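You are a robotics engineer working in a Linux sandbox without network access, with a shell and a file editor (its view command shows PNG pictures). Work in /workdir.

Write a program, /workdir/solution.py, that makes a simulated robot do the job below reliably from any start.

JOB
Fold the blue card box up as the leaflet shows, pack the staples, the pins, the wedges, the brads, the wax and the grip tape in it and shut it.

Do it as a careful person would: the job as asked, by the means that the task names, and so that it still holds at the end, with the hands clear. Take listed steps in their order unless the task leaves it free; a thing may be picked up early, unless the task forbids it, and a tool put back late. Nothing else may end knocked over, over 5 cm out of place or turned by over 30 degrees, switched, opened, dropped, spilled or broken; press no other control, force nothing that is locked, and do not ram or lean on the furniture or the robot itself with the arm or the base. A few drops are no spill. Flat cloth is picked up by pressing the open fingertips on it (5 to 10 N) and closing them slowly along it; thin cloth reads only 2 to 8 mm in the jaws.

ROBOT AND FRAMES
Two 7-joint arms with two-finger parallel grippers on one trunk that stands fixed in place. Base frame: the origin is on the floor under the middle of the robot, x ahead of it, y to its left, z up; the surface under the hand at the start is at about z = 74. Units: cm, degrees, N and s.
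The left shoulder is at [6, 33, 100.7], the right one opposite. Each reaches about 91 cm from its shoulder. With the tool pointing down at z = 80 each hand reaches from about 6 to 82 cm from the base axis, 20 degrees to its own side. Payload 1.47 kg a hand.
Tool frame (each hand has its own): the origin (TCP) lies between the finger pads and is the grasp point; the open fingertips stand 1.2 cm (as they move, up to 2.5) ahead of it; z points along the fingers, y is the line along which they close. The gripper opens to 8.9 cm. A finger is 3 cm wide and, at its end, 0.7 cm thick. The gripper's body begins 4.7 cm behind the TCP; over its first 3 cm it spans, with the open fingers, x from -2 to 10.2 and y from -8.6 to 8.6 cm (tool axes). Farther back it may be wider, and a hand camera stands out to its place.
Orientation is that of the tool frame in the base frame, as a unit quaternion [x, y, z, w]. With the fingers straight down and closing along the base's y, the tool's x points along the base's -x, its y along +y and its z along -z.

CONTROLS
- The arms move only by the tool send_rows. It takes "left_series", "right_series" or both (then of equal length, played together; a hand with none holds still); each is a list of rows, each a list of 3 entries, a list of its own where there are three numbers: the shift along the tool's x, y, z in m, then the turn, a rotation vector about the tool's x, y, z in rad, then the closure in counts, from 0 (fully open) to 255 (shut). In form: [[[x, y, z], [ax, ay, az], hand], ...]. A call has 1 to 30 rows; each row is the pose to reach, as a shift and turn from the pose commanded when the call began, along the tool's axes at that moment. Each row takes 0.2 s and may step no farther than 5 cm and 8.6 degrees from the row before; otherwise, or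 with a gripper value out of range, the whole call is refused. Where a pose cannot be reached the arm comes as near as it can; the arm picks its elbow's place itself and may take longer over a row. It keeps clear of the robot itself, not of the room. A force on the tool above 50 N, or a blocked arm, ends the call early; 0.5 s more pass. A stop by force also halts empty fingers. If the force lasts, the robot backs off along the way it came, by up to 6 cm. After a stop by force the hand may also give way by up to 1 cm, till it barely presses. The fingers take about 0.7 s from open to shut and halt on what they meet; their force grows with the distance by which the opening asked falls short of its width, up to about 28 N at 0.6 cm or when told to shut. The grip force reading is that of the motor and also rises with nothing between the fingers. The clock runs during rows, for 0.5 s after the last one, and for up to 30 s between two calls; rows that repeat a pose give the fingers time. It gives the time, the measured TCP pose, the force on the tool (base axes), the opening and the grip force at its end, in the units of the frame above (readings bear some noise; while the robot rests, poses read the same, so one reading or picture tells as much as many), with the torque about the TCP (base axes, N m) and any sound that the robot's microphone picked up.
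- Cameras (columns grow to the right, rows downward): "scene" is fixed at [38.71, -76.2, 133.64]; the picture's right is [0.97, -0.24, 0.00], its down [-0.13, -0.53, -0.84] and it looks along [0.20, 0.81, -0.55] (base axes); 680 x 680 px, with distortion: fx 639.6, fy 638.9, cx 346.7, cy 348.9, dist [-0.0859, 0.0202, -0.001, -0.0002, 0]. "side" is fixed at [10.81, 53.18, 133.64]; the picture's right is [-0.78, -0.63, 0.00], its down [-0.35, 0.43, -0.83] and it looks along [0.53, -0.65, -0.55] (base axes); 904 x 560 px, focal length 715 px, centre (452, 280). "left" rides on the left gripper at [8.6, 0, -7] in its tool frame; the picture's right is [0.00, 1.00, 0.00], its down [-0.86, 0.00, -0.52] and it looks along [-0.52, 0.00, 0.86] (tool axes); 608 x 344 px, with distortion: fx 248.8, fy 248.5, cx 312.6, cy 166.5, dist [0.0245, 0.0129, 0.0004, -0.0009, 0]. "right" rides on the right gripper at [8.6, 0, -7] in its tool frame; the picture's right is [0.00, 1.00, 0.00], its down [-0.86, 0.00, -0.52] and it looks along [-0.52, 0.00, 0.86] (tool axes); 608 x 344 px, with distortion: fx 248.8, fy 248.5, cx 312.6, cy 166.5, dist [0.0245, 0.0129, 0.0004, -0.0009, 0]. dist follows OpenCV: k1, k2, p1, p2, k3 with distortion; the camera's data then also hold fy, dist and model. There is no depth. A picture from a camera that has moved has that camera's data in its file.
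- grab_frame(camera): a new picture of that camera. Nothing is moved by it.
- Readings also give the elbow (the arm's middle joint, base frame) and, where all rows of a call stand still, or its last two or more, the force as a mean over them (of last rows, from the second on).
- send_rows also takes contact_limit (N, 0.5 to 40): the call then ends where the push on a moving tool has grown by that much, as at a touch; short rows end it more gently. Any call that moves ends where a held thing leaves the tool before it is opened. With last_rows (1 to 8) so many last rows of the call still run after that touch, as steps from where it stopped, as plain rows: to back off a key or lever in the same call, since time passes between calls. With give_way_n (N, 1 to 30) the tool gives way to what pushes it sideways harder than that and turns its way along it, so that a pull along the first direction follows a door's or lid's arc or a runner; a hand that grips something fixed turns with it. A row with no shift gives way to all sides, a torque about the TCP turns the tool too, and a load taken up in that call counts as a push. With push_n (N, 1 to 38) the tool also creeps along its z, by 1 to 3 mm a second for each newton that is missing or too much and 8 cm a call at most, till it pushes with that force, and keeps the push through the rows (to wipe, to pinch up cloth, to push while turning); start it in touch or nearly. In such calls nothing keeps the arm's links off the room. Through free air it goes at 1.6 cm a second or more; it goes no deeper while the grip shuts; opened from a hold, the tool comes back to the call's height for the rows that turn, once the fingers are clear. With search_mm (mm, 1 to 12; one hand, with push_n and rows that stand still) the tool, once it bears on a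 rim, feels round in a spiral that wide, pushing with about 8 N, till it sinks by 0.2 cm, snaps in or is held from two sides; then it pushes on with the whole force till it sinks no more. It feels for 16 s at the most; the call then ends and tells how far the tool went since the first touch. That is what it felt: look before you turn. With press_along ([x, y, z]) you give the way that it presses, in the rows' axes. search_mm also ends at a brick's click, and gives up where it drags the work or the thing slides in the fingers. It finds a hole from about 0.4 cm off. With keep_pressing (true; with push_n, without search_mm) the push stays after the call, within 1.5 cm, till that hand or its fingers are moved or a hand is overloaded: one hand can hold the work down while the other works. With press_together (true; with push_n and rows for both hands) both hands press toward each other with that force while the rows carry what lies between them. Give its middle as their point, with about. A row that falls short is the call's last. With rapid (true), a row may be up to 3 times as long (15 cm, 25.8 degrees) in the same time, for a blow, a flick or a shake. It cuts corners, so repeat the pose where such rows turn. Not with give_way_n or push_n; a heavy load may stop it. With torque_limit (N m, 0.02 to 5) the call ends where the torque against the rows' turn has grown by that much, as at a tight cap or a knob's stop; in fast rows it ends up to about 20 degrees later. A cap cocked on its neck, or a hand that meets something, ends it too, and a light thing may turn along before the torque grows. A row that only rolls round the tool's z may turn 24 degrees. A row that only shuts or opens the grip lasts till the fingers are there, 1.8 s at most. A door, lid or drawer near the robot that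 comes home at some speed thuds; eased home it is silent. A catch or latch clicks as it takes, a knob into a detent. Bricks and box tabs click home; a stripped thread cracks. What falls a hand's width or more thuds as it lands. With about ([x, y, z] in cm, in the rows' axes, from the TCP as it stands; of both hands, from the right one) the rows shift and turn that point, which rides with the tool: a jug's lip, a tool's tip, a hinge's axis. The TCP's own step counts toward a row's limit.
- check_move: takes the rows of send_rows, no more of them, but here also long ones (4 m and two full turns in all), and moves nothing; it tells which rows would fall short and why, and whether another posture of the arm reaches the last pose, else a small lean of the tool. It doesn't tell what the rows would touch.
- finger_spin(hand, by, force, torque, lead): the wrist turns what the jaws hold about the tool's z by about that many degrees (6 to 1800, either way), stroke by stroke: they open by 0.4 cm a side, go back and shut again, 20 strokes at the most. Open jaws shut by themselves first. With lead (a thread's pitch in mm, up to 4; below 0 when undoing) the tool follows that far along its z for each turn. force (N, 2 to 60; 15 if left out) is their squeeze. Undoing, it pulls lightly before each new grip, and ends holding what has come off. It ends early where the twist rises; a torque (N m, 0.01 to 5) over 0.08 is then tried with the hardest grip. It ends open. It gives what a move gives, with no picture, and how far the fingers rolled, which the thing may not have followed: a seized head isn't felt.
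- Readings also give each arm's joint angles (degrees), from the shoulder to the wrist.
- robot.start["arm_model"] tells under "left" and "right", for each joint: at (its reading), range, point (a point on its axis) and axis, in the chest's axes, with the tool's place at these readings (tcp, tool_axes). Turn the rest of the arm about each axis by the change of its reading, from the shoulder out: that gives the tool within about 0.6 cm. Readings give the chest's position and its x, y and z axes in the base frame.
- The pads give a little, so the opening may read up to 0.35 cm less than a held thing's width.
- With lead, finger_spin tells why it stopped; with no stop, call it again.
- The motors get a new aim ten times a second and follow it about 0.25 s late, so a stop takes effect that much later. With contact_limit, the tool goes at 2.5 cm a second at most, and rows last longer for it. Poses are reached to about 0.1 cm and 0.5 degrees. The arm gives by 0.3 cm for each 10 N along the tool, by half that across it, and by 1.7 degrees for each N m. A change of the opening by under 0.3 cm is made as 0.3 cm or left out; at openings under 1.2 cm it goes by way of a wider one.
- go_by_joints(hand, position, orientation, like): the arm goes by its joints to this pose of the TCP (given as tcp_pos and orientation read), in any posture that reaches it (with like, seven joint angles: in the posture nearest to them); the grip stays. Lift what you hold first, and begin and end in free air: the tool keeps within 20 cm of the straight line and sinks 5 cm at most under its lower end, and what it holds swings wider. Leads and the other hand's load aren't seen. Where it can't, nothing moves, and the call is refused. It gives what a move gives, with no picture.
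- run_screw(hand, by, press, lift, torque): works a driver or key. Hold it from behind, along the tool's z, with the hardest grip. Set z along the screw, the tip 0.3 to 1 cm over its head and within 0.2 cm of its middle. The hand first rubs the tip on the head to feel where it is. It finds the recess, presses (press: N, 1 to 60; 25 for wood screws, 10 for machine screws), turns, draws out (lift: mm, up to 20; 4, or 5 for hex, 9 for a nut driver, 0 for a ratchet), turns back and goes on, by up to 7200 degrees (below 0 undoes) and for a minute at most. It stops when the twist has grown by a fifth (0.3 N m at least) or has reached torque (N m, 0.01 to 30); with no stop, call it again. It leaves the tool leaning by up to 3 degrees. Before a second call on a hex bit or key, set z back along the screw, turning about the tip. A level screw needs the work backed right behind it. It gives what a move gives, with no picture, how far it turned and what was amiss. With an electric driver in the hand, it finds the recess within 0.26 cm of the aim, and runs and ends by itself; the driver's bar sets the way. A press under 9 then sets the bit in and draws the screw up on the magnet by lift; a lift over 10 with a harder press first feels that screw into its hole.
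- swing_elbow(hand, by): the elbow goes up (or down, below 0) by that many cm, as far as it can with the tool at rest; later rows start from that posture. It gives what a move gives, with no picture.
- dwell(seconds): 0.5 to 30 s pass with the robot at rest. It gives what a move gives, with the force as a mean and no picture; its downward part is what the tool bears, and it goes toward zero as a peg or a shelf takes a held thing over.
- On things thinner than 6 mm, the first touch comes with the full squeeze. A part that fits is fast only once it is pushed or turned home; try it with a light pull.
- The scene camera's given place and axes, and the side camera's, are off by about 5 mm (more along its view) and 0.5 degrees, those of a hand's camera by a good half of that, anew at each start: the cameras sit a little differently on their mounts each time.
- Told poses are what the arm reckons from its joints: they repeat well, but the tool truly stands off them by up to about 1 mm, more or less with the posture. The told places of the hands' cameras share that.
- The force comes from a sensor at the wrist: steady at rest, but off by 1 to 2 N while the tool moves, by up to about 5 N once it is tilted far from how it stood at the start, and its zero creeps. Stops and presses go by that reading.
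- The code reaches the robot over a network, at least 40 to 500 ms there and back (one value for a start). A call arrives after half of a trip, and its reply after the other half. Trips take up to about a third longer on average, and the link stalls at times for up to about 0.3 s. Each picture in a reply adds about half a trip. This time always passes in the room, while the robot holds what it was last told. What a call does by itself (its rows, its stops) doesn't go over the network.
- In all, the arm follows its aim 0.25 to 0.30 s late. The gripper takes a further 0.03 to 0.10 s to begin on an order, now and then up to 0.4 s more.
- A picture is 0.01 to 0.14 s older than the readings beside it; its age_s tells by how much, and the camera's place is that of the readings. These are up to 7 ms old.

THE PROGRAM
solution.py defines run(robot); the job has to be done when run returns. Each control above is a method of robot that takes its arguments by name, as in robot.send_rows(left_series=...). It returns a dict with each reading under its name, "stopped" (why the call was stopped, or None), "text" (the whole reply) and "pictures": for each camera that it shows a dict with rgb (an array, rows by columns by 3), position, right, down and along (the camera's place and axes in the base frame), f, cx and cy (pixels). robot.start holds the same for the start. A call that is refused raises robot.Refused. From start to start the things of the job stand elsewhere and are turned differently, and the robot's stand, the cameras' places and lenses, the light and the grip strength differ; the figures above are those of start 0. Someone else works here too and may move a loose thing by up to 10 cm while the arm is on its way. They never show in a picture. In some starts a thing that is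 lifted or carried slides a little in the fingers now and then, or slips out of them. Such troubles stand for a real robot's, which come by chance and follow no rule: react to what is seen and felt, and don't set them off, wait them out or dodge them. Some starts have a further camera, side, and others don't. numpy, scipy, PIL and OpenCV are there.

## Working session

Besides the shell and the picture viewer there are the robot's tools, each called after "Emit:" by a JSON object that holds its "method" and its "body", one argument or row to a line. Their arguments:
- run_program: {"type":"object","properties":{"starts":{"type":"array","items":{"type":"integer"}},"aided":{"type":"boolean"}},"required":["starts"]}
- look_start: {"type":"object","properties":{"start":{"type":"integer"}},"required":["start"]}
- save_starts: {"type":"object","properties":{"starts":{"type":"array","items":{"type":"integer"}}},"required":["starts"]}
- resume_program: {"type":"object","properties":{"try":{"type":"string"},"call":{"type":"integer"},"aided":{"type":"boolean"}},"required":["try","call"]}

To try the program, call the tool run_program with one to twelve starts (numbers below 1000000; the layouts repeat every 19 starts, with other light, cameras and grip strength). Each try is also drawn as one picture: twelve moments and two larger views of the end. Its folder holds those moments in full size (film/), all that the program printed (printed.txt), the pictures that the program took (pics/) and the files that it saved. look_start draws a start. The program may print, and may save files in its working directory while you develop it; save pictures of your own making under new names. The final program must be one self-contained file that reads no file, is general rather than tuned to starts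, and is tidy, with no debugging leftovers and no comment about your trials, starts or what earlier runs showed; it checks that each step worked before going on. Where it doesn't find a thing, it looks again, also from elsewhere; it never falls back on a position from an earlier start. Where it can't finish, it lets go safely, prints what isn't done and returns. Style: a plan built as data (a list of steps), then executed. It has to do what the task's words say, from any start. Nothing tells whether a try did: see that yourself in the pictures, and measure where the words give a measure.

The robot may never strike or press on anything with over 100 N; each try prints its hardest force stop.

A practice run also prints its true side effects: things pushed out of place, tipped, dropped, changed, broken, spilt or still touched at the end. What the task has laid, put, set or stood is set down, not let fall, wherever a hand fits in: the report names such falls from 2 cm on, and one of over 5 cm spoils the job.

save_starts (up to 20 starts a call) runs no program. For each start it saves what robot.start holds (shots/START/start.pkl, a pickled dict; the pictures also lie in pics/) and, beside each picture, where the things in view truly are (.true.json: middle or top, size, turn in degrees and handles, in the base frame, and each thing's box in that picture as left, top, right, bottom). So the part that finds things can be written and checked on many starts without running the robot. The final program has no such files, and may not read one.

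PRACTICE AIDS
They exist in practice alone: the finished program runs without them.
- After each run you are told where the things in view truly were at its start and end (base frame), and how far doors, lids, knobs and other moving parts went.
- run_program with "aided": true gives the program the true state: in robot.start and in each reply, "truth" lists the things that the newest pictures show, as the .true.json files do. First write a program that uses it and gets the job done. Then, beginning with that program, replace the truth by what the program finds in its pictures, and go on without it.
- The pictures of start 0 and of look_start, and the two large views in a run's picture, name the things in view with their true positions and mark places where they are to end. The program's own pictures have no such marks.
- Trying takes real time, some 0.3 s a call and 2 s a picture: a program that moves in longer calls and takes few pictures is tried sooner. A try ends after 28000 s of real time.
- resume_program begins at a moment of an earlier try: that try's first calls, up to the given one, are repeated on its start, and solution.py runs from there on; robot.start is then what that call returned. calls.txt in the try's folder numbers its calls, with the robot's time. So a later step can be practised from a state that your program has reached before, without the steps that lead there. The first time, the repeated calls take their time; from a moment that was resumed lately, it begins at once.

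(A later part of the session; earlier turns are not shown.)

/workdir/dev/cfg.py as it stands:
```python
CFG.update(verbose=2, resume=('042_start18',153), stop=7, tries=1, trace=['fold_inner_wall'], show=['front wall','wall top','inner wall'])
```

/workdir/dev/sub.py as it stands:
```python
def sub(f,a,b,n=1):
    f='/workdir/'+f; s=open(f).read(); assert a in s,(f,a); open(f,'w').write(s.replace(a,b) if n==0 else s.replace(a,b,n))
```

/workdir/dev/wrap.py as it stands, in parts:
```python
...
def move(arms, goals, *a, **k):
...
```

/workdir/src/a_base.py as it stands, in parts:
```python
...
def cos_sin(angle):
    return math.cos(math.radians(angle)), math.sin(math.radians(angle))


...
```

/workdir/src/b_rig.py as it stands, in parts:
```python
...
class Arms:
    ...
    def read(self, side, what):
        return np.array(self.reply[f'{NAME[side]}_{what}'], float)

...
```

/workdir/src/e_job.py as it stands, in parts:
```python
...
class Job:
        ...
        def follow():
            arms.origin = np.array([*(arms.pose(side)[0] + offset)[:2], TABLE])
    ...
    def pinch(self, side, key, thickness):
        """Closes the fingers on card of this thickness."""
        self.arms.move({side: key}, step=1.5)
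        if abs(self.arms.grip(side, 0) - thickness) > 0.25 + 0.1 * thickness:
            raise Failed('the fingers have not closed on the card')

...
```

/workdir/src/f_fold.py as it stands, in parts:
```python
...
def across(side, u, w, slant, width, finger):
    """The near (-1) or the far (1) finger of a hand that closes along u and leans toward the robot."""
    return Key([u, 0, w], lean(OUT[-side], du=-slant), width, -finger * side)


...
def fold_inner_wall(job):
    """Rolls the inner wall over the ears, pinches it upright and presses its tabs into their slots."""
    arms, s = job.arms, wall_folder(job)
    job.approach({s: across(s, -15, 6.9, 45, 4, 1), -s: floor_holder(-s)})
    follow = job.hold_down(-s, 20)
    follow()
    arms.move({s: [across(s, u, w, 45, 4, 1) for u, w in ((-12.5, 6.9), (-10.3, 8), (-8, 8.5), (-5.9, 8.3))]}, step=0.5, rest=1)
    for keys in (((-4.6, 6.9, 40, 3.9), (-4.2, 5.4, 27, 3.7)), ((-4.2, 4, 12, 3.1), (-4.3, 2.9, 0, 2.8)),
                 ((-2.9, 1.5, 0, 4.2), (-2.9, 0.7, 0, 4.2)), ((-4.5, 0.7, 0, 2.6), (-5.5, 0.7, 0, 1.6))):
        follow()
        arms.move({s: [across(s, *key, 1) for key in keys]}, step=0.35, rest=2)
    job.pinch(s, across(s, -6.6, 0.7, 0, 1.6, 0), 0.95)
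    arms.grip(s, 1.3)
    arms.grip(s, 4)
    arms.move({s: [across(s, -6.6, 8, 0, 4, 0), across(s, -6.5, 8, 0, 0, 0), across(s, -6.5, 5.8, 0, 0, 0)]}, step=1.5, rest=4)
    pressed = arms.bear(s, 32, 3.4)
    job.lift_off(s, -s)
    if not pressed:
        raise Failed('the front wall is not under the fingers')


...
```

```bash
cd /workdir && cat src/d_things.py src/g_pack.py; cat dev/wrap.py; cat dev/b; cat dev/geo.py
```

```text
# ---------------------------------------------------------------------------- the six things

HEIGHT = 1.8
DISC = np.array([cos_sin(angle) for angle in range(0, 360, 15)])
BORDER = DISC / np.abs(DISC / (2.1, 1.4)).max(1, keepdims=True)

# Each thing shows as a `patch` of some `size`.  Along its `ring` it has a `tint`: how much redder and
# bluer than the table it is there.  The fingers grip it by its `width` and set it down at its `slot`.
Thing = namedtuple('Thing', 'patch size ring tint width slot')
THINGS = {
    'staples': Thing('white', (4.0, 2.25), BORDER, (0.55, 0.15), 3.2, (3.0, 5.1)),
    'pins': Thing('white', (4.8, 3.35), BORDER, (-0.15, 0.24), 3.2, (3.0, -5.1)),
    'wedges': Thing('white', (3.85, 2.15), BORDER, (0.0, -0.48), 3.2, (-2.4, 5.1)),
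    'brads': Thing('white', (4.15, 2.5), BORDER, (-0.42, 0.03), 3.2, (-2.4, -5.1)),
    'wax': Thing('orange', (3.1, 3.1), DISC * 1.1, (0.24, -0.3), 4.0, (3.0, 0.0)),
    'grip tape': Thing('black', (4.2, 4.1), DISC * 1.7, (-0.1, 0.22), 4.0, (-2.4, 0.0)),
}
Sighting = namedtuple('Sighting', 'doubt at yaw')


def tints(view):
    """How much redder, bluer and brighter than the table's wood each pixel is, as logarithms."""
    red, green, blue = np.moveaxis(np.log(cv2.GaussianBlur(view.rgb, (0, 0), 0.7) + 10), 2, 0)
    wood = (np.abs(red - green - 0.22) < 0.16) & (np.abs(green - blue - 0.33) < 0.2) & ~view.dark
    return [value - np.median(value[wood] if wood.any() else value) for value in (red - green, blue - green, green)]


def on_level(view, pixels, height):
    """The points at this height over the table that the pixels show."""
    lens = view.picture
    matrix = np.array([[lens['f'], 0, lens['cx']], [0, lens['f'], lens['cy']], [0, 0, 1]])
    flat = cv2.undistortPoints(np.asarray(pixels, float).reshape(-1, 1, 2), matrix, lens.get('dist'))[:, 0]
    rays = np.pad(flat, ((0, 0), (0, 1)), constant_values=1) @ view.axes.T
    return view.eye + rays * (TABLE + height - view.eye[2]) / np.minimum(rays[:, 2:], -0.05)


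def patches(view, mask, height):
    """The middle, size and direction of each whole patch of a mask, taken to lie at this height."""
    mask = cv2.morphologyEx(mask.astype(np.uint8), cv2.MORPH_CLOSE, np.ones((3, 3), np.uint8))
    mask = cv2.morphologyEx(mask, cv2.MORPH_OPEN, np.ones((3, 3), np.uint8))
    for contour in cv2.findContours(mask, cv2.RETR_LIST, cv2.CHAIN_APPROX_SIMPLE)[0]:
        whole = np.all((contour > 1) & (contour < np.array(mask.shape[::-1]) - 2))
        if whole and cv2.contourArea(contour, oriented=True) < -40:
            middle, size, yaw = cv2.minAreaRect(on_level(view, contour, height)[:, :2].astype(np.float32))
            yield middle, np.sort(size)[::-1], yaw + 90 * (size[0] < size[1])


def sightings(view, level=0.0):
    """The places where a picture may show each thing, if that stands `level` cm over the table."""
    red, blue, bright = tints(view)
    grey = (np.abs(blue - 0.27) < 0.18) & (np.abs(red + 0.16) < 0.21)
    masks = {'white': grey & (bright > 0),
             'orange': (red - blue > 0.14) & (red > -0.02) & (blue < -0.07) & (bright > -0.4),
             'black': (bright < -0.5) & (blue > 0) & (red > -0.33)}

    def doubt(thing, top, size, yaw):
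        def along(image, ring):
            return sample(image, view.project(top + np.pad(ring, ((0, 0), (0, 1))) @ rot(Z, yaw).T))

        doubts = [*(size - thing.size) / 0.9,
                  *(np.median([along(red, thing.ring), along(blue, thing.ring)], 1) - thing.tint) / 0.4,
                  2.5 * along(grey & (bright > -0.7), 4 * DISC).mean()]
        if thing.patch == 'orange':  # A tin has no hole.
            doubts.append(3 * min(0, along(bright, 0.3 * DISC).mean() - along(bright, thing.ring).mean()))
        if thing.patch == 'black':  # A roll's side draws its patch out, and its core is as brown as the table.
            slant = np.linalg.norm((top - view.eye)[:2]) / (view.eye - top)[2]
            doubts[0] -= np.clip(doubts[0], 0, 2 * slant)
            doubts.append(6 * max(0, np.median(along(blue, 0.8 * DISC))))
        return np.linalg.norm(doubts)

    found = {name: [] for name in THINGS}
    for patch, mask in masks.items():
        for middle, size, yaw in patches(view, mask, level + HEIGHT * (0.6 if patch == 'black' else 1)):
            top = np.array([*middle, TABLE + level + HEIGHT])
            least, name = min((doubt(thing, top, size, yaw), name) for name, thing in THINGS.items() if thing.patch == patch)
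            if least < 1.4:
                found[name].append(Sighting(least, top, yaw))
    return found


# ---------------------------------------------------------------------------- packing and shutting

# Balls that fill the hand: their middles in the tool's frame and their radii.
HAND_BALLS = np.array([(0, 3.6, 0, 1.7), (0, -3.6, 0, 1.7), (0, 5.6, -3.7, 2), (0, -5.6, -3.7, 2),
                       (0, 0, -8, 5.3), (8.5, 0, -8, 2.8), (-4, 0, -10, 2.8)])
SEARCH = ((-2, 17, 22), (12, 20, 27), (-12, 14, 24), (4, 27, 26))


def plan_grasp(job, name, place):
    """The hand and key that take a thing with most room to the box and to what stands behind it."""
    arms, at = job.arms, job.arms.local(place.at)
    card = np.vstack([RIMS[panel] @ turn.T + shift for panel, (turn, shift) in panel_frames(job.card.state).items()])
    yaw = place.yaw - job.card.state['yaw']
    others = [arms.local(found[0].at) for other, found in job.things.items() if found and other != name and other not in job.packed]

    def cost(choice):
        side, key = choice
        origin, turn, _ = arms.tool(key)
        balls = origin + HAND_BALLS[:, :3] @ turn.T
        room = min((np.linalg.norm(balls[:, None] - card, axis=2) - HAND_BALLS[:, 3:]).min(),
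                   *(np.linalg.norm(arms.local(balls[:2]) - other, axis=1).min() - 3.5 for other in others), 1.5)
        roll = abs(arms.wrist_roll(side, key))
        return (-4 * room + 0.5 * max(0, balls[5, 0] - 66) + 0.005 * roll + 2 * max(0, roll - 158)
                + 20 * max(0, 1.5 - arms.spare_reach(side, key)) + 10 * max(0, -side * at[1]))

    turns = [(angle, 0) for angle in range(0, 360, 15)] if THINGS[name].patch != 'white' else [
        (yaw + half + off, 0.5 * abs(off)) for half in (0, 180) for off in (0, -8, 8, -16, 16)]
    choices = [((side, Key([*at[:2], 0.9], rot(Z, angle) @ FAR, THINGS[name].width + 2.4)), extra) for side in NAME for angle, extra in turns]
    return min(choices, key=lambda pair: cost(pair[0]) + pair[1])[0]


def lane(key, side, start, end):
    """The keys by which a hand gets from over a thing to beside the tray, clear of the lid, at these heights."""
    u, v, _ = key.at
    if u < -12:
        return [raised(key, start), key._replace(at=[max(u, -16), np.clip(v, -17, 17), end])]
    side = math.copysign(1, v) if abs(v) > 8 else side
    inward = np.max(HAND_BALLS[:, 3] - side * HAND_BALLS[:, :3] @ key.turn[1])
    out = side * max(abs(v), 10.5 + inward if u > 4 else 0)
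    return [key._replace(at=at) for at in ([u, v, start], [u, out, start], [min(u, 2), out, start], [min(u, 2), 17 * side, end])]


def hover_over(job, name, place):
    """Follows a sighting up from close by.  Returns the hand and its grasp, or None if nothing is there."""
    arms = job.arms
    s, key = plan_grasp(job, name, place)
    arms.travel({-s: watching(-s, 21)})
    way = lane(key, s, 10, 16)[::-1]
    arms.unwind(s, way[0])
    arms.travel({s: way})
    for w in (9, 4, 4, 4):
        if arms.move({s: raised(key, w)}, step=2, rest=3, contact_limit=8):
            raise Failed(f'something is in the way to the {name}')
        view = job.view(NAME[s])
        near = [found for found in sightings(view)[name] if found.doubt < 1.1 and np.linalg.norm(found.at - place.at) < 12]
        if not near:
            break
        place = min(near, key=lambda found: found.doubt)
        job.things[name] = [place]
        (hand, new), old = plan_grasp(job, name, place), key
        if hand != s or np.linalg.norm(np.subtract(new.at, old.at)) > 3:
            break
        key = new if THINGS[name].patch == 'white' and np.trace(new.turn.T @ old.turn) > 2.5 else old._replace(at=new.at)
        if w == 4 and np.linalg.norm(np.subtract(new.at, old.at)) < 0.7:
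            return s, key
    arms.travel({s: lane(arms.key(s), s, 10, 16)})
    return None


def find(job, name):
    """Hovers over a thing, looking for it from several places if it is not where it was seen."""
    for post in (None, *SEARCH):
        if post:
            u, v, w = post
            job.arms.travel({side: watching(side, 18) for side in NAME})
            job.arms.travel({side: Key([u, v * side, w], lean(FAR, du=-31)) for side in NAME}, rest=2)
            job.note_things([job.view(camera) for camera in NAME.values()])
        for _ in range(2):
            grasp = job.things[name] and hover_over(job, name, job.things[name].pop(0))
            if grasp:
                return grasp
    raise Failed(f'the {name} cannot be found')


def pack(job, name):
    """Takes a thing by its sides and sets it down in its slot on the box's floor."""
    arms, thing = job.arms, THINGS[name]
    s, key = find(job, name)
    arms.move({s: raised(key, 3)}, rest=1)
    if arms.move({s: key}, step=0.5, rest=1, contact_limit=5):
        raise Failed(f'the fingers do not get round the {name}')
    key = key._replace(width=thing.width - 0.5)
    if abs(arms.grip(s, key.width) - thing.width) > 0.3:
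        arms.grip(s, thing.width + 2)
        raise Failed(f'the {name} is not in the fingers')

    def check_hold():
        if arms.width(s) < thing.width - 0.35:
            job.way_back, job.things[name] = None, []
            raise Failed(f'the {name} has slipped out')

    way = lane(key, s, 4.2, 4.2)
    way.append(raised(way[-1], 7.2))
    over = Key([*thing.slot, 7.2], FAR, key.width)
    job.way_back = s, [way[0], key]
    arms.move({s: way}, step=2.5)
    job.way_back = s, [*reversed(way), key]
    check_hold()
    arms.move({s: [way[-1]._replace(turn=FAR), over]}, step=2.5, rest=3)
    check_hold()
    view = job.glance()[0 if s == LEFT else 1]
    offsets = [arms.local(found.at) - over.at for found in sightings(view, 6.3)[name]]
    off = min((offset[0] for offset in offsets if abs(offset[1]) < 1), key=abs, default=0)
    down = over._replace(at=[thing.slot[0] - np.clip(off, -1.2, 1.2), thing.slot[1], 3.6])
    arms.move({s: [raised(down, 7.2), down]}, step=1.5, rest=2, contact_limit=5)
    arms.move({s: raised(down, 0.6)}, step=0.3, rest=1, contact_limit=3)
    check_hold()
    if arms.tip(s)[2] > 2.3:
        raise Failed(f'the {name} does not get down to the floor')
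    job.way_back = None
    arms.grip(s, thing.width + 0.5)
    arms.move({s: raised(arms.key(s), 4.5)}, step=1.5)
    arms.move({s: raised(arms.key(s), 9)._replace(width=7)}, step=2, rest=3)
    lying = [found for found in sightings(job.view(NAME[s]), 0.3)[name] if np.linalg.norm(arms.local(found.at)[:2] - thing.slot) < 1.5]
    arms.travel({s: raised(arms.key(s), 14)})
    if not lying:
        job.things[name] = []
        raise Failed(f'the {name} is not seen in its place')
    job.packed.append(name)


def on_lid(angle, up, behind):
    """A point behind the lid while that leans forward by `angle` from the upright back wall."""
    c, s = cos_sin(angle)
    return 6.9 - up * s + behind * c, 4.95 + up * c + behind * s


def shut_lid(job):
    """One hand brings the lid over; the other backs the front wall, then guides the tuck in behind it."""
    arms, state = job.arms, job.card.state
    rest = min(state['back wall'], 80)

    def lifter(s, angle, back=0.0, v=4):
        share = (90 - angle) / (90 - rest)
        at = behind_lid(angle, 12.75, v * s, 0) + [0.15 + back + 0.3 * share, 0, -1.2]
        return Key(at, lean(FAR, du=-10 * share, dv=35 * s), 0, 0, -1.5)

    s = max(NAME, key=lambda side: arms.spare_reach(side, lifter(side, rest, 2)))

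    def pusher(angle, up, force=2, slant=0):
        share = max(0, 1 - angle / 35)
        u, w = on_lid(angle, up, 0.15 - force / 20)
        return Key([u, 4 * s * share, w], lean(FAR, du=slant, dv=35 * s * share), 0, 0, -1.5)

    def fence(u, w, slant=8):
        return Key([u, 0, w], lean(NEAR, du=-slant), 5, 0, -1.5)

    arms.unwind(s, lifter(s, rest)._replace(at=[8, 15 * s, 17]))
    arms.unwind(-s, fence(-11, 14, 30))
    arms.travel({s: lifter(s, rest, 2, 15), -s: fence(-9.5, 4, 30)}, rest=2)
    job.glance()
    arms.move({s: lifter(s, rest, 2)}, step=1.5)
    arms.move({-s: fence(-7.1, 4, 30)}, step=0.5)
    arms.move({s: [lifter(s, angle) for angle in np.linspace(rest, 90, 11)]}, rest=1)
    arms.move({s: [pusher(angle, 11.4 - angle / 35) for angle in range(0, 36, 5)]}, rest=1)
    arms.move({s: [pusher(42, 8, 2.5), pusher(48, 5.5, 4, 10), pusher(55, 5, 4, 10), pusher(60, 5, 4, 10)]}, step=0.5, rest=1)
    arms.move({-s: [fence(-10, 4, 30), fence(-10, 7.5)]})
    arms.move({-s: [fence(-7.5, 7.3), fence(-6.5, 6.5), fence(-5.6, 6.1)]}, step=0.3, rest=1)
    arms.move({s: [pusher(angle, 5, 7, 10) for angle in (62, 64, 66, 68)],
               -s: [fence(-5.6, w) for w in (5.95, 5.8, 5.65, 5.5)]}, rest=2)
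    arms.move({s: [pusher(angle, 5, 8, 10) for angle in (71, 74, 77)]}, step=0.2, rest=3)
    arms.move({-s: [fence(-7, 5.7), fence(-11, 6.5)]}, step=0.5)
    arms.move({s: [pusher(angle, 5, 6, 90 - angle) for angle in (80, 84, 88, 90)]}, step=0.2, rest=2)
    arms.travel({-s: [fence(-12, 12), Key([-10, -14 * s, 17], OUT[-s])]})
    arms.move({s: [Key([3, 0, 7], FAR), Key([-4, 0, 7], FAR), Key([-4, 0, 5.9], FAR)]}, rest=3)
    arms.move({s: Key([-4, 0, 5.0], FAR)}, step=0.3)
    job.robot.dwell(seconds=10)
    job.lift_off(s)


# ---------------------------------------------------------------------------- the plan

# `folds` gives for creases the angle at which the step should leave them, and the least and most that will do.
Step = namedtuple('Step', 'title action details folds', defaults=((), {}))
SQUARE = (90, 80, 100)

PLAN = [
    Step('find the blank', find_blank),
    *(Step(f'fold the {NAME[s]} side up', fold_side, (s,), {f'{NAME[s]} side': (78, 66, 100)}) for s in NAME),
    *(Step(f'fold the {NAME[s]} front ear in', fold_ear, (s, -1), {f'{NAME[s]} front ear': (88, 65, 121)}) for s in NAME),
    Step('fold the front wall up', fold_front_wall, (), {'front wall': (42, 28, 70), 'wall top': (20, 0, 70)}),
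    Step('fold the inner wall in', fold_inner_wall, (), dict.fromkeys(LOCKED_FRONT, SQUARE)),
    *(Step(f'fold the {NAME[s]} back ear in', fold_ear, (s, 1), {f'{NAME[s]} back ear': (90, 65, 121)}) for s in NAME),
    Step('fold the back wall up', fold_back_wall, (), {'back wall': (82, 70, 100), 'lid': (8, -10, 25)}),
    Step('fold the wings in', fold_wings),
    Step('fold the tuck in', fold_tuck, (), {'back wall': (46, 25, 75), 'lid': (0, -15, 25), 'tuck': (54, 36, 100)}),
    *(Step(f'pack the {name}', pack, (name,)) for name in THINGS),
    Step('shut the lid', shut_lid, (), {'back wall': (88, 83, 96), 'lid': (90, 84, 99), 'tuck': (90, 70, 121)}),
]


def perform(job, step):
    """Does a step and checks it by looking."""
    step.action(job, *step.details)
    job.check(step.folds)
    if 'inner wall' in step.folds:
        job.card.state.update(dict.fromkeys(LOCKED_FRONT, 90))


def run(robot):
    job = Job(robot)
    for number, step in enumerate(PLAN):
        for _ in range(4):
            try:
                perform(job, step)
                break
            except (Failed, robot.Refused) as trouble:
                print(f'Trouble in "{step.title}": {trouble}')
            try:
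                job.let_go()
                if number:
                    job.look(step.folds)
            except (Failed, robot.Refused) as trouble:
                print(f'Trouble in standing back: {trouble}')
        else:
            print('Not done:', '; '.join(step.title for step in PLAN[number:]))
            return
    print('The box is folded, packed and shut.')


# ============================ DEV WRAPPER (not in the final program)
import pickle, glob, time as _time, os, sys, traceback
CFG = dict(verbose=0, pics=1, stop=99, resume=None)
exec(open('/workdir/dev/cfg.py').read())
np.set_printoptions(precision=2, suppress=True, linewidth=200)
class Proxy:
    def __init__(s, robot):
        s.r, s.start, s.Refused, s.n, s.t, s.truth, s.heard = robot, robot.start, robot.Refused, 0, 0, {}, []
        s.note(robot.start)
    def note(s, rep):
        s.t = rep.get('time', s.t)
        for t in rep.get('truth', []) or []: s.truth[t['name'].replace('blue card box ', '').replace('lid wing','wing').replace('lid front flap','tuck').replace('lid flap','tuck')] = (s.n, t)
        b = s.truth.get('blue card box')
        if b and b[0] == s.n:
            b = np.array([*b[1]['centre'], b[1]['yaw'] / 5])
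            if 'box' in s.__dict__ and np.abs(b - s.box).max() > CFG.get('moved', 1.2): print(f'   BOX MOVED [{s.n}] t={s.t}', (b - s.box) * [1, 1, 1, 5])
            s.box = b
        if rep.get('heard'): print(f'   heard[{s.n}]', rep['heard'])
        if rep.get('stopped') and CFG['verbose'] and 'left the tool' not in rep['stopped']: print(f'   stop[{s.n}]', rep['stopped'][:150])
        for k in rep:
            if 'out of reach' in k and rep[k] != 'row 1': print(f'   reach[{s.n}]', k, rep[k], rep['left_joint angles'], rep['right_joint angles'])
    def __getattr__(s, name):
        def call(**k):
            s.n += 1
            rep = getattr(s.r, name)(**k); s.note(rep); return rep
        return call
NV = [0]
def overlay(card, v):
    im = np.ascontiguousarray(v.rgb[:, :, ::-1].astype(np.uint8)); fr = panel_frames(card.state)
    for o in outlines(fr, v): cv2.polylines(im, [np.round(np.clip(o,-3000,3000) * 8).astype(np.int32)], True, (0, 255, 255), 1, cv2.LINE_AA, 3)
    if v.camera == 'scene':
        c = v.project(np.array([card.state['x'] + 3, card.state['y'], TABLE + 6]))
        x, y = int(np.clip(c[0] - 152, 0, 680 - 304)), int(np.clip(c[1] - 100, 0, 680 - 172))
        im = cv2.resize(im[y:y + 172, x:x + 304], (608, 344))
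    return im
def keep(job, views, tag):
    if not CFG['pics']: return
    NV[0] += 1
    pickle.dump((dict(job.card.state), dict(job.card.mounts), [(v.camera, {**v.picture, 'rgb': cv2.imencode('.png', np.asarray(v.picture['rgb'], np.uint8))[1]}) for v in views],
                 {k: t for k, (n, t) in job.robot.truth.items() if n > job.robot.n - 3}, tag), open(f'p{NV[0]:03d}.pkl', 'wb'))
    ims = [overlay(job.card, v) for v in views]
    while len(ims) < 3: ims.insert(0, 0 * ims[0])
    im = np.hstack(ims); cv2.putText(im, f'{NV[0]} {tag}', (5, 20), 0, 0.7, (0, 0, 255), 2)
    cv2.imwrite(f'v{NV[0]:03d}.jpg', im)
SH = lambda n: ''.join(w[0] for w in n.split()) if ' ' in n else n
def report(job):
    st, T, n = job.card.state, job.robot.truth, job.robot.n
    out = ''
    b = T.get('blue card box')
    if b and b[0] > n - 4:
        b = b[1]; out += f" err({st['x']-b['centre'][0]:.1f},{st['y']-b['centre'][1]:.1f},{(st['yaw']-b['yaw']-90+180)%360-180:.0f})"
    else: out += f" at({st['x']:.1f},{st['y']:.1f},{st['yaw']:.0f})"
    for c in CREASES:
        t = T.get(c); t = t[1]['now'] if t and t[0] > n - 4 else None
        if (st[c] > 3 and st[c] != 90) or (t is not None and abs(t - st[c]) > 4): out += f" {SH(c)}={st[c]:.0f}" + (f"/{t:.0f}" if t is not None else '')
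    return out
_views, _fit, _look, _glance, _move, _pinch, _grip = Job.views, Card.fit, Job.look, Job.glance, Arms.move, Job.pinch, Arms.grip
LAST = {}
_unwind = Arms.unwind
def unwind(arms, side, key):
    _unwind(arms, side, key)
    if CFG['verbose'] > 1: print('    unwind', NAME[side], arms.read(side, 'joint angles').round())
Arms.unwind = unwind
def views(job, sides=NAME): LAST['v'] = _views(job, sides); return LAST['v']
def fit(card, *a, **k): LAST['q'] = _fit(card, *a, **k); LAST['s'] = dict(card.state); return LAST['q']
def look(job, *a, **k):
    try: return _look(job, *a, **k)
    finally:
        keep(job, LAST['v'], 'look ' + LAST['step']); print(f"  [{job.robot.n} t={job.robot.t:.0f} v{NV[0]}] {LAST['step']}: q={LAST['q']:.2f}" + report(job))
def glance(job, *a, **k):
    bad = True
    try: r = _glance(job, *a, **k); bad = False; return r
    finally:
        if bad or CFG['verbose']:
            keep(job, LAST['v'], 'glance ' + LAST['step'])
            print(f"   glance v{NV[0]} q={LAST['q']:.2f} d=", np.array([LAST['s'][n] - job.card.state[n] for n in ('x', 'y', 'yaw')]))
def move(arms, goals, *a, **k):
    r = _move(arms, goals, *a, **k)
    if CFG['verbose'] > 1:
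        fr = sys._getframe(1)
        while fr.f_code.co_name in ('travel', 'shift', 'grip', 'move', 'bear'): fr = fr.f_back
        print(f'    #{arms.robot.n} {fr.f_code.co_name}:{fr.f_lineno}', *(f"{NAME[s][0]} {arms.tip(s)} d{arms.tip(s)-arms.key(s).at} F{arms.force(s).round(0)} w{arms.width(s):.2f}" for s in goals))
    if CFG.get('trace'):
        fr = sys._getframe(1)
        while fr.f_code.co_name in ('travel', 'shift', 'grip', 'move'): fr = fr.f_back
        if fr.f_code.co_name in CFG['trace']:
            ims = []; n0 = arms.robot.n
            for cam in CFG.get('cams', ['scene']):
                if cam in NAME: cam = NAME[cam]
                v = View(arms.robot.r.grab_frame(camera=cam)['pictures'][cam], cam) if 0 else None
                rep = arms.robot.grab_frame(camera=cam); v = View(rep['pictures'][cam], cam); im = v.rgb[:, :, ::-1].astype(np.uint8)
                if cam in ('scene', 'side'):
                    c = v.project(arms.origin + arms.axes @ CFG.get('focus', [-7, 0, 4])); x, y = int(np.clip(c[0] - 100, 0, im.shape[1] - 200)), int(np.clip(c[1] - 86, 0, im.shape[0] - 172))
                    im = cv2.resize(im[y:y + 172, x:x + 200], (400, 344), interpolation=cv2.INTER_CUBIC)
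                ims.append(im)
            NT[0] += 1; im = np.hstack(ims); cv2.putText(im, f'{NT[0]}', (5, 20), 0, 0.7, (0, 0, 255), 2); cv2.imwrite(f't{NT[0]:03d}.jpg', im)
            T = arms.robot.truth
            print(f'      t{NT[0]}', *(f"{SH(c)}={T[c][1]['now']:.0f}" for c in CREASES if c in T and T[c][0] > n0 and c in CFG.get('show', CREASES)), 'box', arms.local(np.array(T['blue card box'][1]['centre'])).round(1), T['blue card box'][1].get('tilt'))
    return r
NT = [0]
Job.views, Card.fit, Job.look, Job.glance, Arms.move = views, fit, look, glance, move
_perform = perform
def perform(job, step):
    i = PLAN.index(step); LAST['step'] = step.title.replace('fold the ', '')
    if i >= CFG['stop']: raise SystemExit
    if i and LAST.get('saved') != i:
        LAST['saved'] = i
        d = {k: v for k, v in job.__dict__.items() if k not in ('robot', 'arms', 'card')}
        a = {k: v for k, v in job.arms.__dict__.items() if k != 'robot'}; a['reply'] = {k: v for k, v in a['reply'].items() if k != 'pictures'}
        d['things'] = {n: [tuple(s) for s in v] for n, v in d['things'].items()}
        pickle.dump((i, d, a, job.card.__dict__), open(f'st{job.robot.n}.pkl', 'wb'))
    LAST['n', i] = LAST.get(('n', i), 0) + 1
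    if LAST['n', i] > CFG.get('tries', 9): raise SystemExit
    _perform(job, step)
_run, _Job = run, Job
def run(robot):
    global Job, PLAN
    p = Proxy(robot); t0 = _time.time()
    if CFG['resume'] and robot.start.get('time', 1) > 0:
        name, call = CFG['resume']
        i, d, a, c = pickle.load(open(glob.glob(f'/workdir/runs/{name}*/st{call}.pkl')[0], 'rb'))
        p.start = pickle.load(open('/workdir/shots/0/start.pkl', 'rb')); p.n = call
        job = _Job(p); d['things'] = {n: [Sighting(*s) for s in v] for n, v in d['things'].items()}
        job.__dict__.update(d); job.arms.__dict__.update(a); job.card.__dict__.update(c)
        Job = lambda r: job
        full = list(PLAN); PLAN[:i] = [Step(f'skip{k}', lambda job: None) for k in range(i)]
        inner = globals()['perform']
        globals()['perform'] = lambda job, step: None if step.title.startswith('skip') else inner(job, step)
    try: _run(p)
    except SystemExit: pass
    except Exception: traceback.print_exc(file=sys.stdout)
    print(f'calls {p.n} sim {p.t:.0f} real {_time.time()-t0:.0f}')
#!/bin/bash
# usage: dev/b "verbose=1, stop=5"   (dev build)   |   dev/b final
cd /workdir
if [ "$1" = final ]; then cat src/[a-z]_*.py > solution.py; else echo "CFG.update($1)" > dev/cfg.py; cat src/[a-z]_*.py dev/wrap.py > solution.py; fi
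python3 -m py_compile solution.py
# offline clearance checker (box frame)
exec(open('/workdir/dev/lib0.py').read()); exec(open('/workdir/dev/lab.py').read())
def sym(pts): return pts+[(u,-v) for u,v in pts[::-1]]
def mir(pts,s): return [(u,s*v) for u,v in pts]
PAN={'base':(None,None,None,sym([(-6.9,8.65),(6.9,8.65)])),
 'fw':('base',(-6.9,0),Y,sym([(-11.7,8.6),(-6.9,8.6)])),
 'wt':('fw',(-11.7,0),Y,sym([(-12.33,8.3),(-11.7,8.3)])),
 'iw':('wt',(-12.33,0),Y,sym([(-16.8,2.9),(-17.15,2.9),(-17.15,6.4),(-16.8,6.4),(-16.8,8.05),(-12.33,8.05)])),
 'bw':('base',(6.9,0),-Y,sym([(6.9,8.6),(11.7,8.6)])),
 'lid':('bw',(11.7,0),-Y,sym([(11.7,8.15),(24.45,8.15)])),
 'tuck':('lid',(24.45,0),-Y,sym([(24.45,7.6),(28.3,6.5)]))}
for s,n in((1,'l'),(-1,'r')):
    PAN[n+'s']=('base',(0,8.65*s),X*s,mir([(-6.6,8.65),(-6.6,13.35),(6.6,13.35),(6.6,8.65)],s))
    PAN[n+'fe']=(n+'s',(-6.6,0),Y,mir([(-6.6,8.9),(-12.45,8.9),(-12.45,12.1),(-10.5,13.15),(-6.6,13.15)],s))
    PAN[n+'be']=(n+'s',(6.6,0),-Y,mir([(6.6,8.9),(12.05,8.9),(12.05,12.1),(10.1,13.15),(6.6,13.15)],s))
    PAN[n+'w']=('lid',(0,8.15*s),X*s,mir([(12.4,8.15),(12.7,9.7),(13.7,10.95),(15.1,11.8),(16.7,12.1),(22.2,12.1),(23.6,8.15)],s))
def panels(ang):
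    out={}
    for n,(par,piv,ax,poly) in PAN.items():
        if par is None: out[n]=(np.eye(3),np.array([0,0,.15])); continue
        R0,t0=out[par]; a=ang.get(n,ang.get(n[1:],0)); R=rot(ax,a); p=np.array([*piv,0.])
        out[n]=(R0@R,t0+R0@(p-R@p))
    return out
def pdist(P,R,t,poly):
    q=(P-t)@R; A=np.array(poly,float); B=np.roll(A,-1,0); d=B-A
    k=np.clip(((q[:,None,:2]-A)*d).sum(-1)/((d*d).sum(-1)+1e-9),0,1); e=np.linalg.norm(q[:,None,:2]-A-k[...,None]*d,axis=-1).min(1)
    y=q[:,1,None]; c=((A[:,1]>y)!=(B[:,1]>y))&(q[:,0,None]<A[:,0]+(y-A[:,1])*d[:,0]/(d[:,1]+1e-12)); e[c.sum(1)%2==1]=0
    z=np.abs(q[:,2])-.15
    return np.where(e>0,np.hypot(e,np.maximum(z,0)),z)
def prism(poly,x0,x1,h=0.3):
    pts=[]; poly=np.array(poly,float)
    for a,b in zip(poly,np.roll(poly,-1,0)):
        for t in np.linspace(0,1,int(np.linalg.norm(b-a)/h)+2):
            for x in np.linspace(x0,x1,int((x1-x0)/h)+2): pts.append([x,*(a+(b-a)*t)])
    c=poly.mean(0)
    for a in poly:
        for t in(.2,.4,.6,.8): pts+=[[x0,*(a+(c-a)*t)],[x1,*(a+(c-a)*t)]]
    return np.array(pts)
def gripper(w):
    t=tiplen(w); y=w/2; e=5+3.6*w/8.89; G={}
    for s,n in((1,'+'),(-1,'-')):
        G['pad'+n]=prism([(s*y,t),(s*(y+.6),t),(s*(y+1.25),t-.9),(s*(y+1.25),t-3.8),(s*y,t-3.8)],-1.5,1.5)
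        G['link'+n]=prism([(s*(y+.3),t-3.8),(s*(y+1.6),t-3.8),(s*e,t-5.4),(s*e,t-6.2),(s*5,-7),(s*1,-5)],-1.6,1.6,.4)
    G['body']=prism([(-5,-4.6),(5,-4.6),(5,-16),(-5,-16)],-3.6,3.6,.6)
    G['black']=prism([(-2.5,-8),(2.5,-8),(2.5,-11.5),(-2.5,-11.5)],-5.5,-3.2,.6)
    G['cam']=np.vstack([prism([(-2.2,-6.3),(2.2,-6.3),(2.2,-9.5),(-2.2,-9.5)],7,10,.6),np.linspace([8.5,0,-9],[4,0,-15],12)])
    a=np.linspace(0,6.28,30); G['wrist']=np.array([[5*np.cos(b),5*np.sin(b),z] for b in a for z in np.arange(-16,-30,-1.)])
    return G
def place(pos,R,w,side=0,x=0):
    p=np.array(pos,float)-R@[x,side*w/2,tiplen(w)]
    return {n:P@R.T+p for n,P in gripper(w).items()}
def check(tag,ang,*hands,lim=1.0):
    from scipy.spatial import cKDTree
    T=panels(ang); Gs=[place(*h) for h in hands]; out=[]
    for i,G in enumerate(Gs):
        for n,P in G.items():
            if P[:,2].min()<(lim if n[:3]=='pad' else 2.5): out.append(f'{i}{n}/table {P[:,2].min():.1f}')
            for m,(R,t) in T.items():
                d=pdist(P,R,t,PAN[m][3]).min()
                if d<lim: out.append(f'{i}{n}/{m} {d:.1f}')
    if len(Gs)==2:
        best=min((cKDTree(P).query(Q)[0].min(),n,m) for n,P in Gs[0].items() for m,Q in Gs[1].items()); out.append('hands %.1f %s %s'%best)
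    print(tag,' | '.join(out))
SIDE={1:rot(Z,-90)@DOWN,-1:rot(Z,90)@DOWN}   # camera on the left / right
```

```bash
cd /workdir && ls runs | tail -12; cat runs/043*/printed.txt | head -80; cat dev/tr.py
```

```text
035_start17
036_start17
037_start13
038_start17
039_start17
040_start17
041_start17
042_start0
042_start11
042_start18
042_start3
043_start18
    unwind right [ 51. -15.  35. 151. -55.  44.  28.]
    unwind left [ 48.  -2. -23. 133.  29.  51.  18.]
    #156 approach:632 r [-16.42  -0.03   5.53] d[-0.01 -0.03  0.04] F[ 0.  1. -0.] w4.00 l [5.04 0.59 1.69] d[ 0.04  0.09 -0.01] F[-0.  1.  0.] w0.00
   glance v1 q=0.61 d= [-0.07 -0.03  0.11]
    #160 hold_down:639 l [5.03 0.6  0.95] d[0.03 0.1  0.02] F[-0.  1. -0.] w0.00
    #161 hold_down:639 l [5.08 0.55 0.57] d[0.08 0.05 0.43] F[-3.  4. 10.] w0.00
    #162 hold_down:639 l [5.11 0.53 0.54] d[0.11 0.03 0.81] F[-5.  5. 18.] w0.00
    #163 fold_inner_wall:831 r [-7.35 -0.02  6.92] d[-0.03 -0.02  0.03] F[-1.  1.  0.] w4.00
      t1 fw=85 wt=30 iw=3 box [ 0.  -0.3  0.2] 0
    #165 fold_inner_wall:835 r [-5.78  0.09  5.  ] d[0.07 0.09 0.44] F[-1. -1.  9.] w3.81
      t2 fw=93 wt=59 iw=13 box [-0.1 -0.2  0.1] 0
    #167 fold_inner_wall:835 r [-5.17  0.13  4.55] d[0.53 0.13 1.65] F[ -3. -10.  34.] w3.85
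      t3 fw=92 wt=38 iw=63 box [-0.1 -0.2  0.1] 0
    #169 fold_inner_wall:835 r [-5.17  0.22  1.3 ] d[-0.17  0.22  0.6 ] F[-4.  0. 11.] w5.03
      t4 fw=90 wt=65 iw=73 box [-0.1 -0.1  0.1] 0
    #171 fold_inner_wall:835 r [-5.72  0.2   1.23] d[0.58 0.2  0.53] F[8. 4. 4.] w4.03
      t5 fw=90 wt=70 iw=110 box [-0.1 -0.2  0.1] 0
    #173 pinch:649 r [-5.76  0.12  1.26] d[0.84 0.12 0.56] F[11.  3.  4.] w4.03
    #174 pinch:650 r [-5.81  0.1   1.27] d[0.79 0.1  0.57] F[10.  1.  6.] w4.00
Trouble in "fold the inner wall in": the fingers have not closed on the card
    #175 let_go:676 r [-6.52 -0.05  0.81] d[ 0.08 -0.05  0.11] F[4. 0. 3.] w4.07
    #176 let_go:680 r [-6.63  0.01 18.99] d[-0.03  0.01 -0.01] F[0. 0. 0.] w3.96
    #177 let_go:680 l [ 6.19  3.03 19.  ] d[-0.01  0.04  0.  ] F[-0.  1.  0.] w0.00
    #179 look:585 l [ 2.99 14.07 16.97] d[-0.01  0.07 -0.03] F[-0.  1.  0.] w0.00 r [  2.99 -13.98  16.97] d[-0.01  0.02 -0.03] F[ 0. -0. -0.] w0.00
  [182 t=365 v2] inner wall in: q=0.69 err(0.1,0.1,-1) fw=83 wt=18/40 iw=0/65 ls=80/79 lfe=29/84 rs=80/77 rfe=60/84
calls 182 sim 365 real 59
import sys,glob,cv2,numpy as np,os
d=sorted(glob.glob('/workdir/runs/*'))[-1] if sys.argv[1]=='-' else glob.glob(f'/workdir/runs/{sys.argv[1]}*')[0]
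fs=[d+'/t%03d.jpg'%int(a) for a in sys.argv[2:]] or sorted(glob.glob(d+'/t0*.jpg'))
ims=[cv2.imread(f) for f in fs if os.path.exists(f)]; n=max(1,1650//ims[0].shape[1]); ims=ims[:n*4]
while len(ims)%n: ims.append(0*ims[0])
cv2.imwrite('/tmp/m.png',np.vstack([np.hstack(ims[i:i+n]) for i in range(0,len(ims),n)]))
```

```bash
cd /workdir && cat > /tmp/e.py <<'EOF'
exec(open('/workdir/dev/sub.py').read())
sub('src/f_fold.py', '''    for keys in (((-4.6, 6.9, 40, 3.9), (-4.2, 5.4, 27, 3.7)), ((-4.2, 4, 12, 3.1), (-4.3, 2.9, 0, 2.8)),
                 ((-2.9, 1.5, 0, 4.2), (-2.9, 0.7, 0, 4.2)), ((-4.5, 0.7, 0, 2.6), (-5.5, 0.7, 0, 1.6))):
        follow()
        arms.move({s: [across(s, *key, 1) for key in keys]}, step=0.35, rest=2)
    job.pinch(s, across(s, -6.6, 0.7, 0, 1.6, 0), 0.95)
''', '''
    def rolled(angle, radius=3.4):
        c, si = cos_sin(angle)
        u, w, slant = -6.3 + radius * c, 5.1 + radius * si, np.interp(angle, (-30, 0, 45), (0, 20, 45))
        return across(s, u, w, slant, (u + 7.2) / cos_sin(slant)[0], 1)

    for angle in (60, 45, 30, 15, 0, -15, -30, -45, -60, -75, -85):
        follow()
        arms.move({s: rolled(angle)}, step=0.35, rest=2)
    job.pinch(s, across(s, -6.6, 1.7, 0, 1.3, 0), 0.95)
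''')
sub('src/f_fold.py', "across(s, -6.6, 8, 0, 4, 0), across(s, -6.5, 8, 0, 0, 0)", "across(s, -6.6, 8, 0, 4, 0), across(s, -6.5, 8, 0, 0, 0)")
EOF
python3 /tmp/e.py; dev/b "verbose=2, resume=('042_start18',153), stop=7, tries=1, trace=['fold_inner_wall'], cams=['scene'], focus=[-6,0,4]"
```

```text
(no output)
```

Emit:
{"method": "resume_program", "body": {
  "try": "042_start18",
  "call": 153,
  "aided": true
}}

```text
start 18: the program ran to its end; ended at 378 s after 43 calls; force stops 0; side effects: none; picture: runs/044_start18/film.png
truly, at the start (base frame, cm): blue card box middle [35.9, 5.8, 74.1], turned -81.0 degrees; staples middle [65.2, 27.6, 74.9], turned -96.0 degrees; blue card box inside top [36.1, 5.9, 74.3], turned -81.0 degrees; pins middle [24.7, -12.1, 74.9], turned 166.0 degrees; wedges middle [45.4, 32.0, 74.9], turned 92.0 degrees; brads middle [38.1, -12.4, 74.9], turned 160.0 degrees; wax middle [51.5, -9.4, 74.9], turned -179.0 degrees; grip tape middle [25.8, 34.4, 74.9], turned 151.0 degrees; blue card box right side middle [37.7, -5.1, 74.1], turned to 0.0 degrees (shut 90.0, open 0.0); blue card box right back ear middle [46.8, -3.5, 74.1], turned to 0.0 degrees (shut 90.0, open 0.0); blue card box left back ear middle [43.2, 18.3, 74.1], turned to 0.0 degrees (shut 90.0, open 0.0); blue card box right front ear middle [28.3, -6.6, 74.1], turned to -0.0 degrees (shut 90.0, open 0.0); blue card box left side middle [34.1, 16.8, 74.1], turned to 0.0 degrees (shut 90.0, open 0.0); blue card box back wall middle [45.1, 7.4, 74.1], turned to -0.0 degrees (shut 90.0, open 0.0); blue card box left lid wing middle [52.4, 18.7, 74.1], turned to 0.0 degrees (shut 90.0, open 0.0); blue card box front wall middle [26.7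, 4.3, 74.1], turned to -0.0 degrees (shut 90.0, open 0.0)
truly, at the end (base frame, cm): blue card box middle [37.0, 5.9, 74.1], turned -80.0 degrees; staples middle [65.2, 27.6, 74.9], turned -96.0 degrees; blue card box inside top [37.1, 5.9, 74.3], turned -80.0 degrees; pins middle [24.7, -12.1, 74.9], turned 166.0 degrees; wedges middle [45.4, 32.0, 74.9], turned 92.0 degrees; brads middle [38.1, -12.4, 74.9], turned 160.0 degrees; wax middle [51.5, -9.4, 74.9], turned -179.0 degrees; grip tape middle [25.8, 34.4, 74.9], turned 151.0 degrees; blue card box right side middle [38.5, -3.1, 76.5], turned to 77.3 degrees (shut 90.0, open 0.0); blue card box left side middle [35.4, 14.9, 76.5], turned to 79.0 degrees (shut 90.0, open 0.0); blue card box left back ear middle [44.5, 16.5, 76.5], turned to 0.2 degrees (shut 90.0, open 0.0); blue card box right back ear middle [47.6, -1.6, 76.5], turned to 0.2 degrees (shut 90.0, open 0.0); blue card box right front ear middle [31.3, -1.5, 77.1], turned to 84.1 degrees (shut 90.0, open 0.0); blue card box left front ear middle [29.1, 10.9, 77.1], turned to 84.0 degrees (shut 90.0, open 0.0); blue card box inner wall middle [28.0, 4.4, 81.0], turned to 25.8 degrees (shut 90.0, open 0.0); blue card box wall top middle [27.3, 4.3, 78.4], turned to 28.1 degrees (shut 90.0, open 0.0)
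truly, parts that move: blue card box right side turns from 90 (shut) to 0 (open) degrees: 0 at the start, 0 to 77.3 on the way, 77.3 at the end; blue card box right back ear turns from 90 (shut) to 0 (open) degrees: 0 at the start, 0 to 0.2 on the way, 0.2 at the end; blue card box left back ear turns from 90 (shut) to 0 (open) degrees: 0 at the start, 0 to 0.2 on the way, 0.2 at the end; blue card box right front ear turns from 90 (shut) to 0 (open) degrees: -0 at the start, -0 to 117.2 on the way, 84.1 at the end; blue card box left side turns from 90 (shut) to 0 (open) degrees: 0 at the start, 0 to 81.2 on the way, 79 at the end; blue card box back wall turns from 90 (shut) to 0 (open) degrees: -0 at the start, -0 to 0.8 on the way, 0 at the end; blue card box left lid wing turns from 90 (shut) to 0 (open) degrees: 0 at the start, 0 to 0 on the way, 0 at the end; blue card box front wall turns from 90 (shut) to 0 (open) degrees: -0 at the start, -0 to 94.7 on the way, 53.7 at the end
d_inner_wall:840 r [-5.65  0.02  5.93] d[-0.11  0.02  0.08] F[-2.  1.  1.] w4.66
      t3 fw=94 wt=38 iw=6 bw=0 ls=77 lfe=105 lbe=0 rfe=104 box [ 0.  -0.1  0.2] 0
    #169 fold_inner_wall:840 r [-5.3   0.03  5.52] d[-0.02  0.03  0.15] F[-2.  1.  3.] w4.66
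      t4 fw=94 wt=47 iw=10 bw=0 ls=76 lfe=110 lbe=0 rfe=110 box [-0.  -0.2  0.1] 0
    #171 fold_inner_wall:840 r [-5.09  0.05  5.17] d[0.02 0.05 0.31] F[-2.  0.  5.] w4.74
      t5 fw=95 wt=54 iw=13 bw=0 ls=78 lfe=115 lbe=0 rfe=115 box [-0.  -0.2  0.1] 0
    #173 fold_inner_wall:840 r [-4.78  0.1   5.12] d[0.27 0.1  0.8 ] F[ 0. -3. 13.] w4.81
      t6 fw=94 wt=54 iw=20 bw=0 ls=79 lfe=117 lbe=0 rfe=117 box [-0.1 -0.2  0.1] 0
    #175 fold_inner_wall:840 r [-4.57  0.1   5.01] d[0.54 0.1  1.16] F[ 1. -5. 19.] w4.66
      t7 fw=94 wt=46 iw=37 bw=0 ls=80 lfe=117 lbe=0 rfe=117 box [-0.1 -0.2  0.1] 0
    #177 fold_inner_wall:840 r [-5.19  0.18  3.88] d[0.09 0.18 0.48] F[-1. -1. 16.] w4.25
      t8 fw=93 wt=42 iw=45 bw=0 ls=81 lfe=111 lbe=0 rfe=112 box [-0.1 -0.2  0.1] 0
    #179 fold_inner_wall:840 r [-5.59  0.19  3.2 ] d[-0.04  0.19  0.5 ] F[-3.  0. 11.] w3.85
      t9 fw=93 wt=43 iw=43 bw=0 ls=81 lfe=109 lbe=0 rfe=109 box [-0.1 -0.2  0.1] 0
    #181 fold_inner_wall:840 r [-5.99  0.19  2.67] d[-0.09  0.19  0.51] F[-4.  0. 11.] w3.37
      t10 fw=92 wt=42 iw=35 bw=0 ls=81 lfe=102 lbe=0 rfe=102 box [-0.1 -0.2  0.1] 0
    #183 fold_inner_wall:840 r [-6.12  0.19  2.56] d[0.19 0.19 0.74] F[-1. -0. 13.] w3.40
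      t11 fw=90 wt=44 iw=36 bw=0 ls=81 lfe=96 lbe=0 rfe=96 box [-0.1 -0.2  0.1] 0
    #185 fold_inner_wall:840 r [-6.31  0.19  2.44] d[0.29 0.19 0.73] F[-0.  0. 12.] w3.40
      t12 fw=88 wt=46 iw=39 bw=0 ls=81 lfe=92 lbe=0 rfe=92 box [-0.1 -0.2  0.1] 0
    #187 pinch:649 r [-6.32  0.19  2.43] d[0.28 0.19 0.73] F[-0.  0. 12.] w3.44
    #188 pinch:650 r [-6.29  0.18  2.34] d[0.31 0.18 0.64] F[-0.  0. 12.] w3.40
Trouble in "fold the inner wall in": the fingers have not closed on the card
    #189 let_go:676 r [-6.5   0.17  2.08] d[0.1  0.17 0.38] F[0. 1. 5.] w4.44
    #190 let_go:680 r [-6.62 -0.   18.97] d[-0.02 -0.   -0.03] F[ 1. -0. -0.] w4.00
    #191 let_go:680 l [ 6.13  3.07 18.96] d[-0.01  0.06 -0.04] F[-0.  2. -0.] w0.00
    #193 look:585 l [ 3.03 14.07 17.02] d[0.03 0.07 0.02] F[-0.  1. -0.] w0.00 r [  3.02 -13.96  16.99] d[ 0.02  0.04 -0.01] F[ 0. -0. -0.] w0.00
  [196 t=378 v2] inner wall in: q=0.82 err(0.1,0.1,-1) fw=55 wt=28/28 iw=23/26 ls=80/79 lfe=81/84 rs=66/77 rfe=88/84
calls 196 sim 378 real 70
```

```bash
cd /workdir && head -16 runs/044*/printed.txt | tail -8; python3 dev/tr.py 044
```

```text
      t1 fw=84 wt=30 iw=3 bw=0 ls=76 lfe=88 lbe=0 rfe=88 box [ 0.  -0.2  0.1] 0
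    #165 fold_inner_wall:840 r [-5.95  0.04  6.82] d[-0.05  0.04  0.08] F[-1.  0.  0.] w3.66
      t2 fw=92 wt=31 iw=4 bw=1 ls=77 lfe=98 lbe=0 rfe=99 box [-0.  -0.1  0.2] 1
    #167 fold_inner_wall:840 r [-5.65  0.02  5.93] d[-0.11  0.02  0.08] F[-2.  1.  1.] w4.66
      t3 fw=94 wt=38 iw=6 bw=0 ls=77 lfe=105 lbe=0 rfe=104 box [ 0.  -0.1  0.2] 0
    #169 fold_inner_wall:840 r [-5.3   0.03  5.52] d[-0.02  0.03  0.15] F[-2.  1.  3.] w4.66
      t4 fw=94 wt=47 iw=10 bw=0 ls=76 lfe=110 lbe=0 rfe=110 box [-0.  -0.2  0.1] 0
    #171 fold_inner_wall:840 r [-5.09  0.05  5.17] d[0.02 0.05 0.31] F[-2.  0.  5.] w4.74
```

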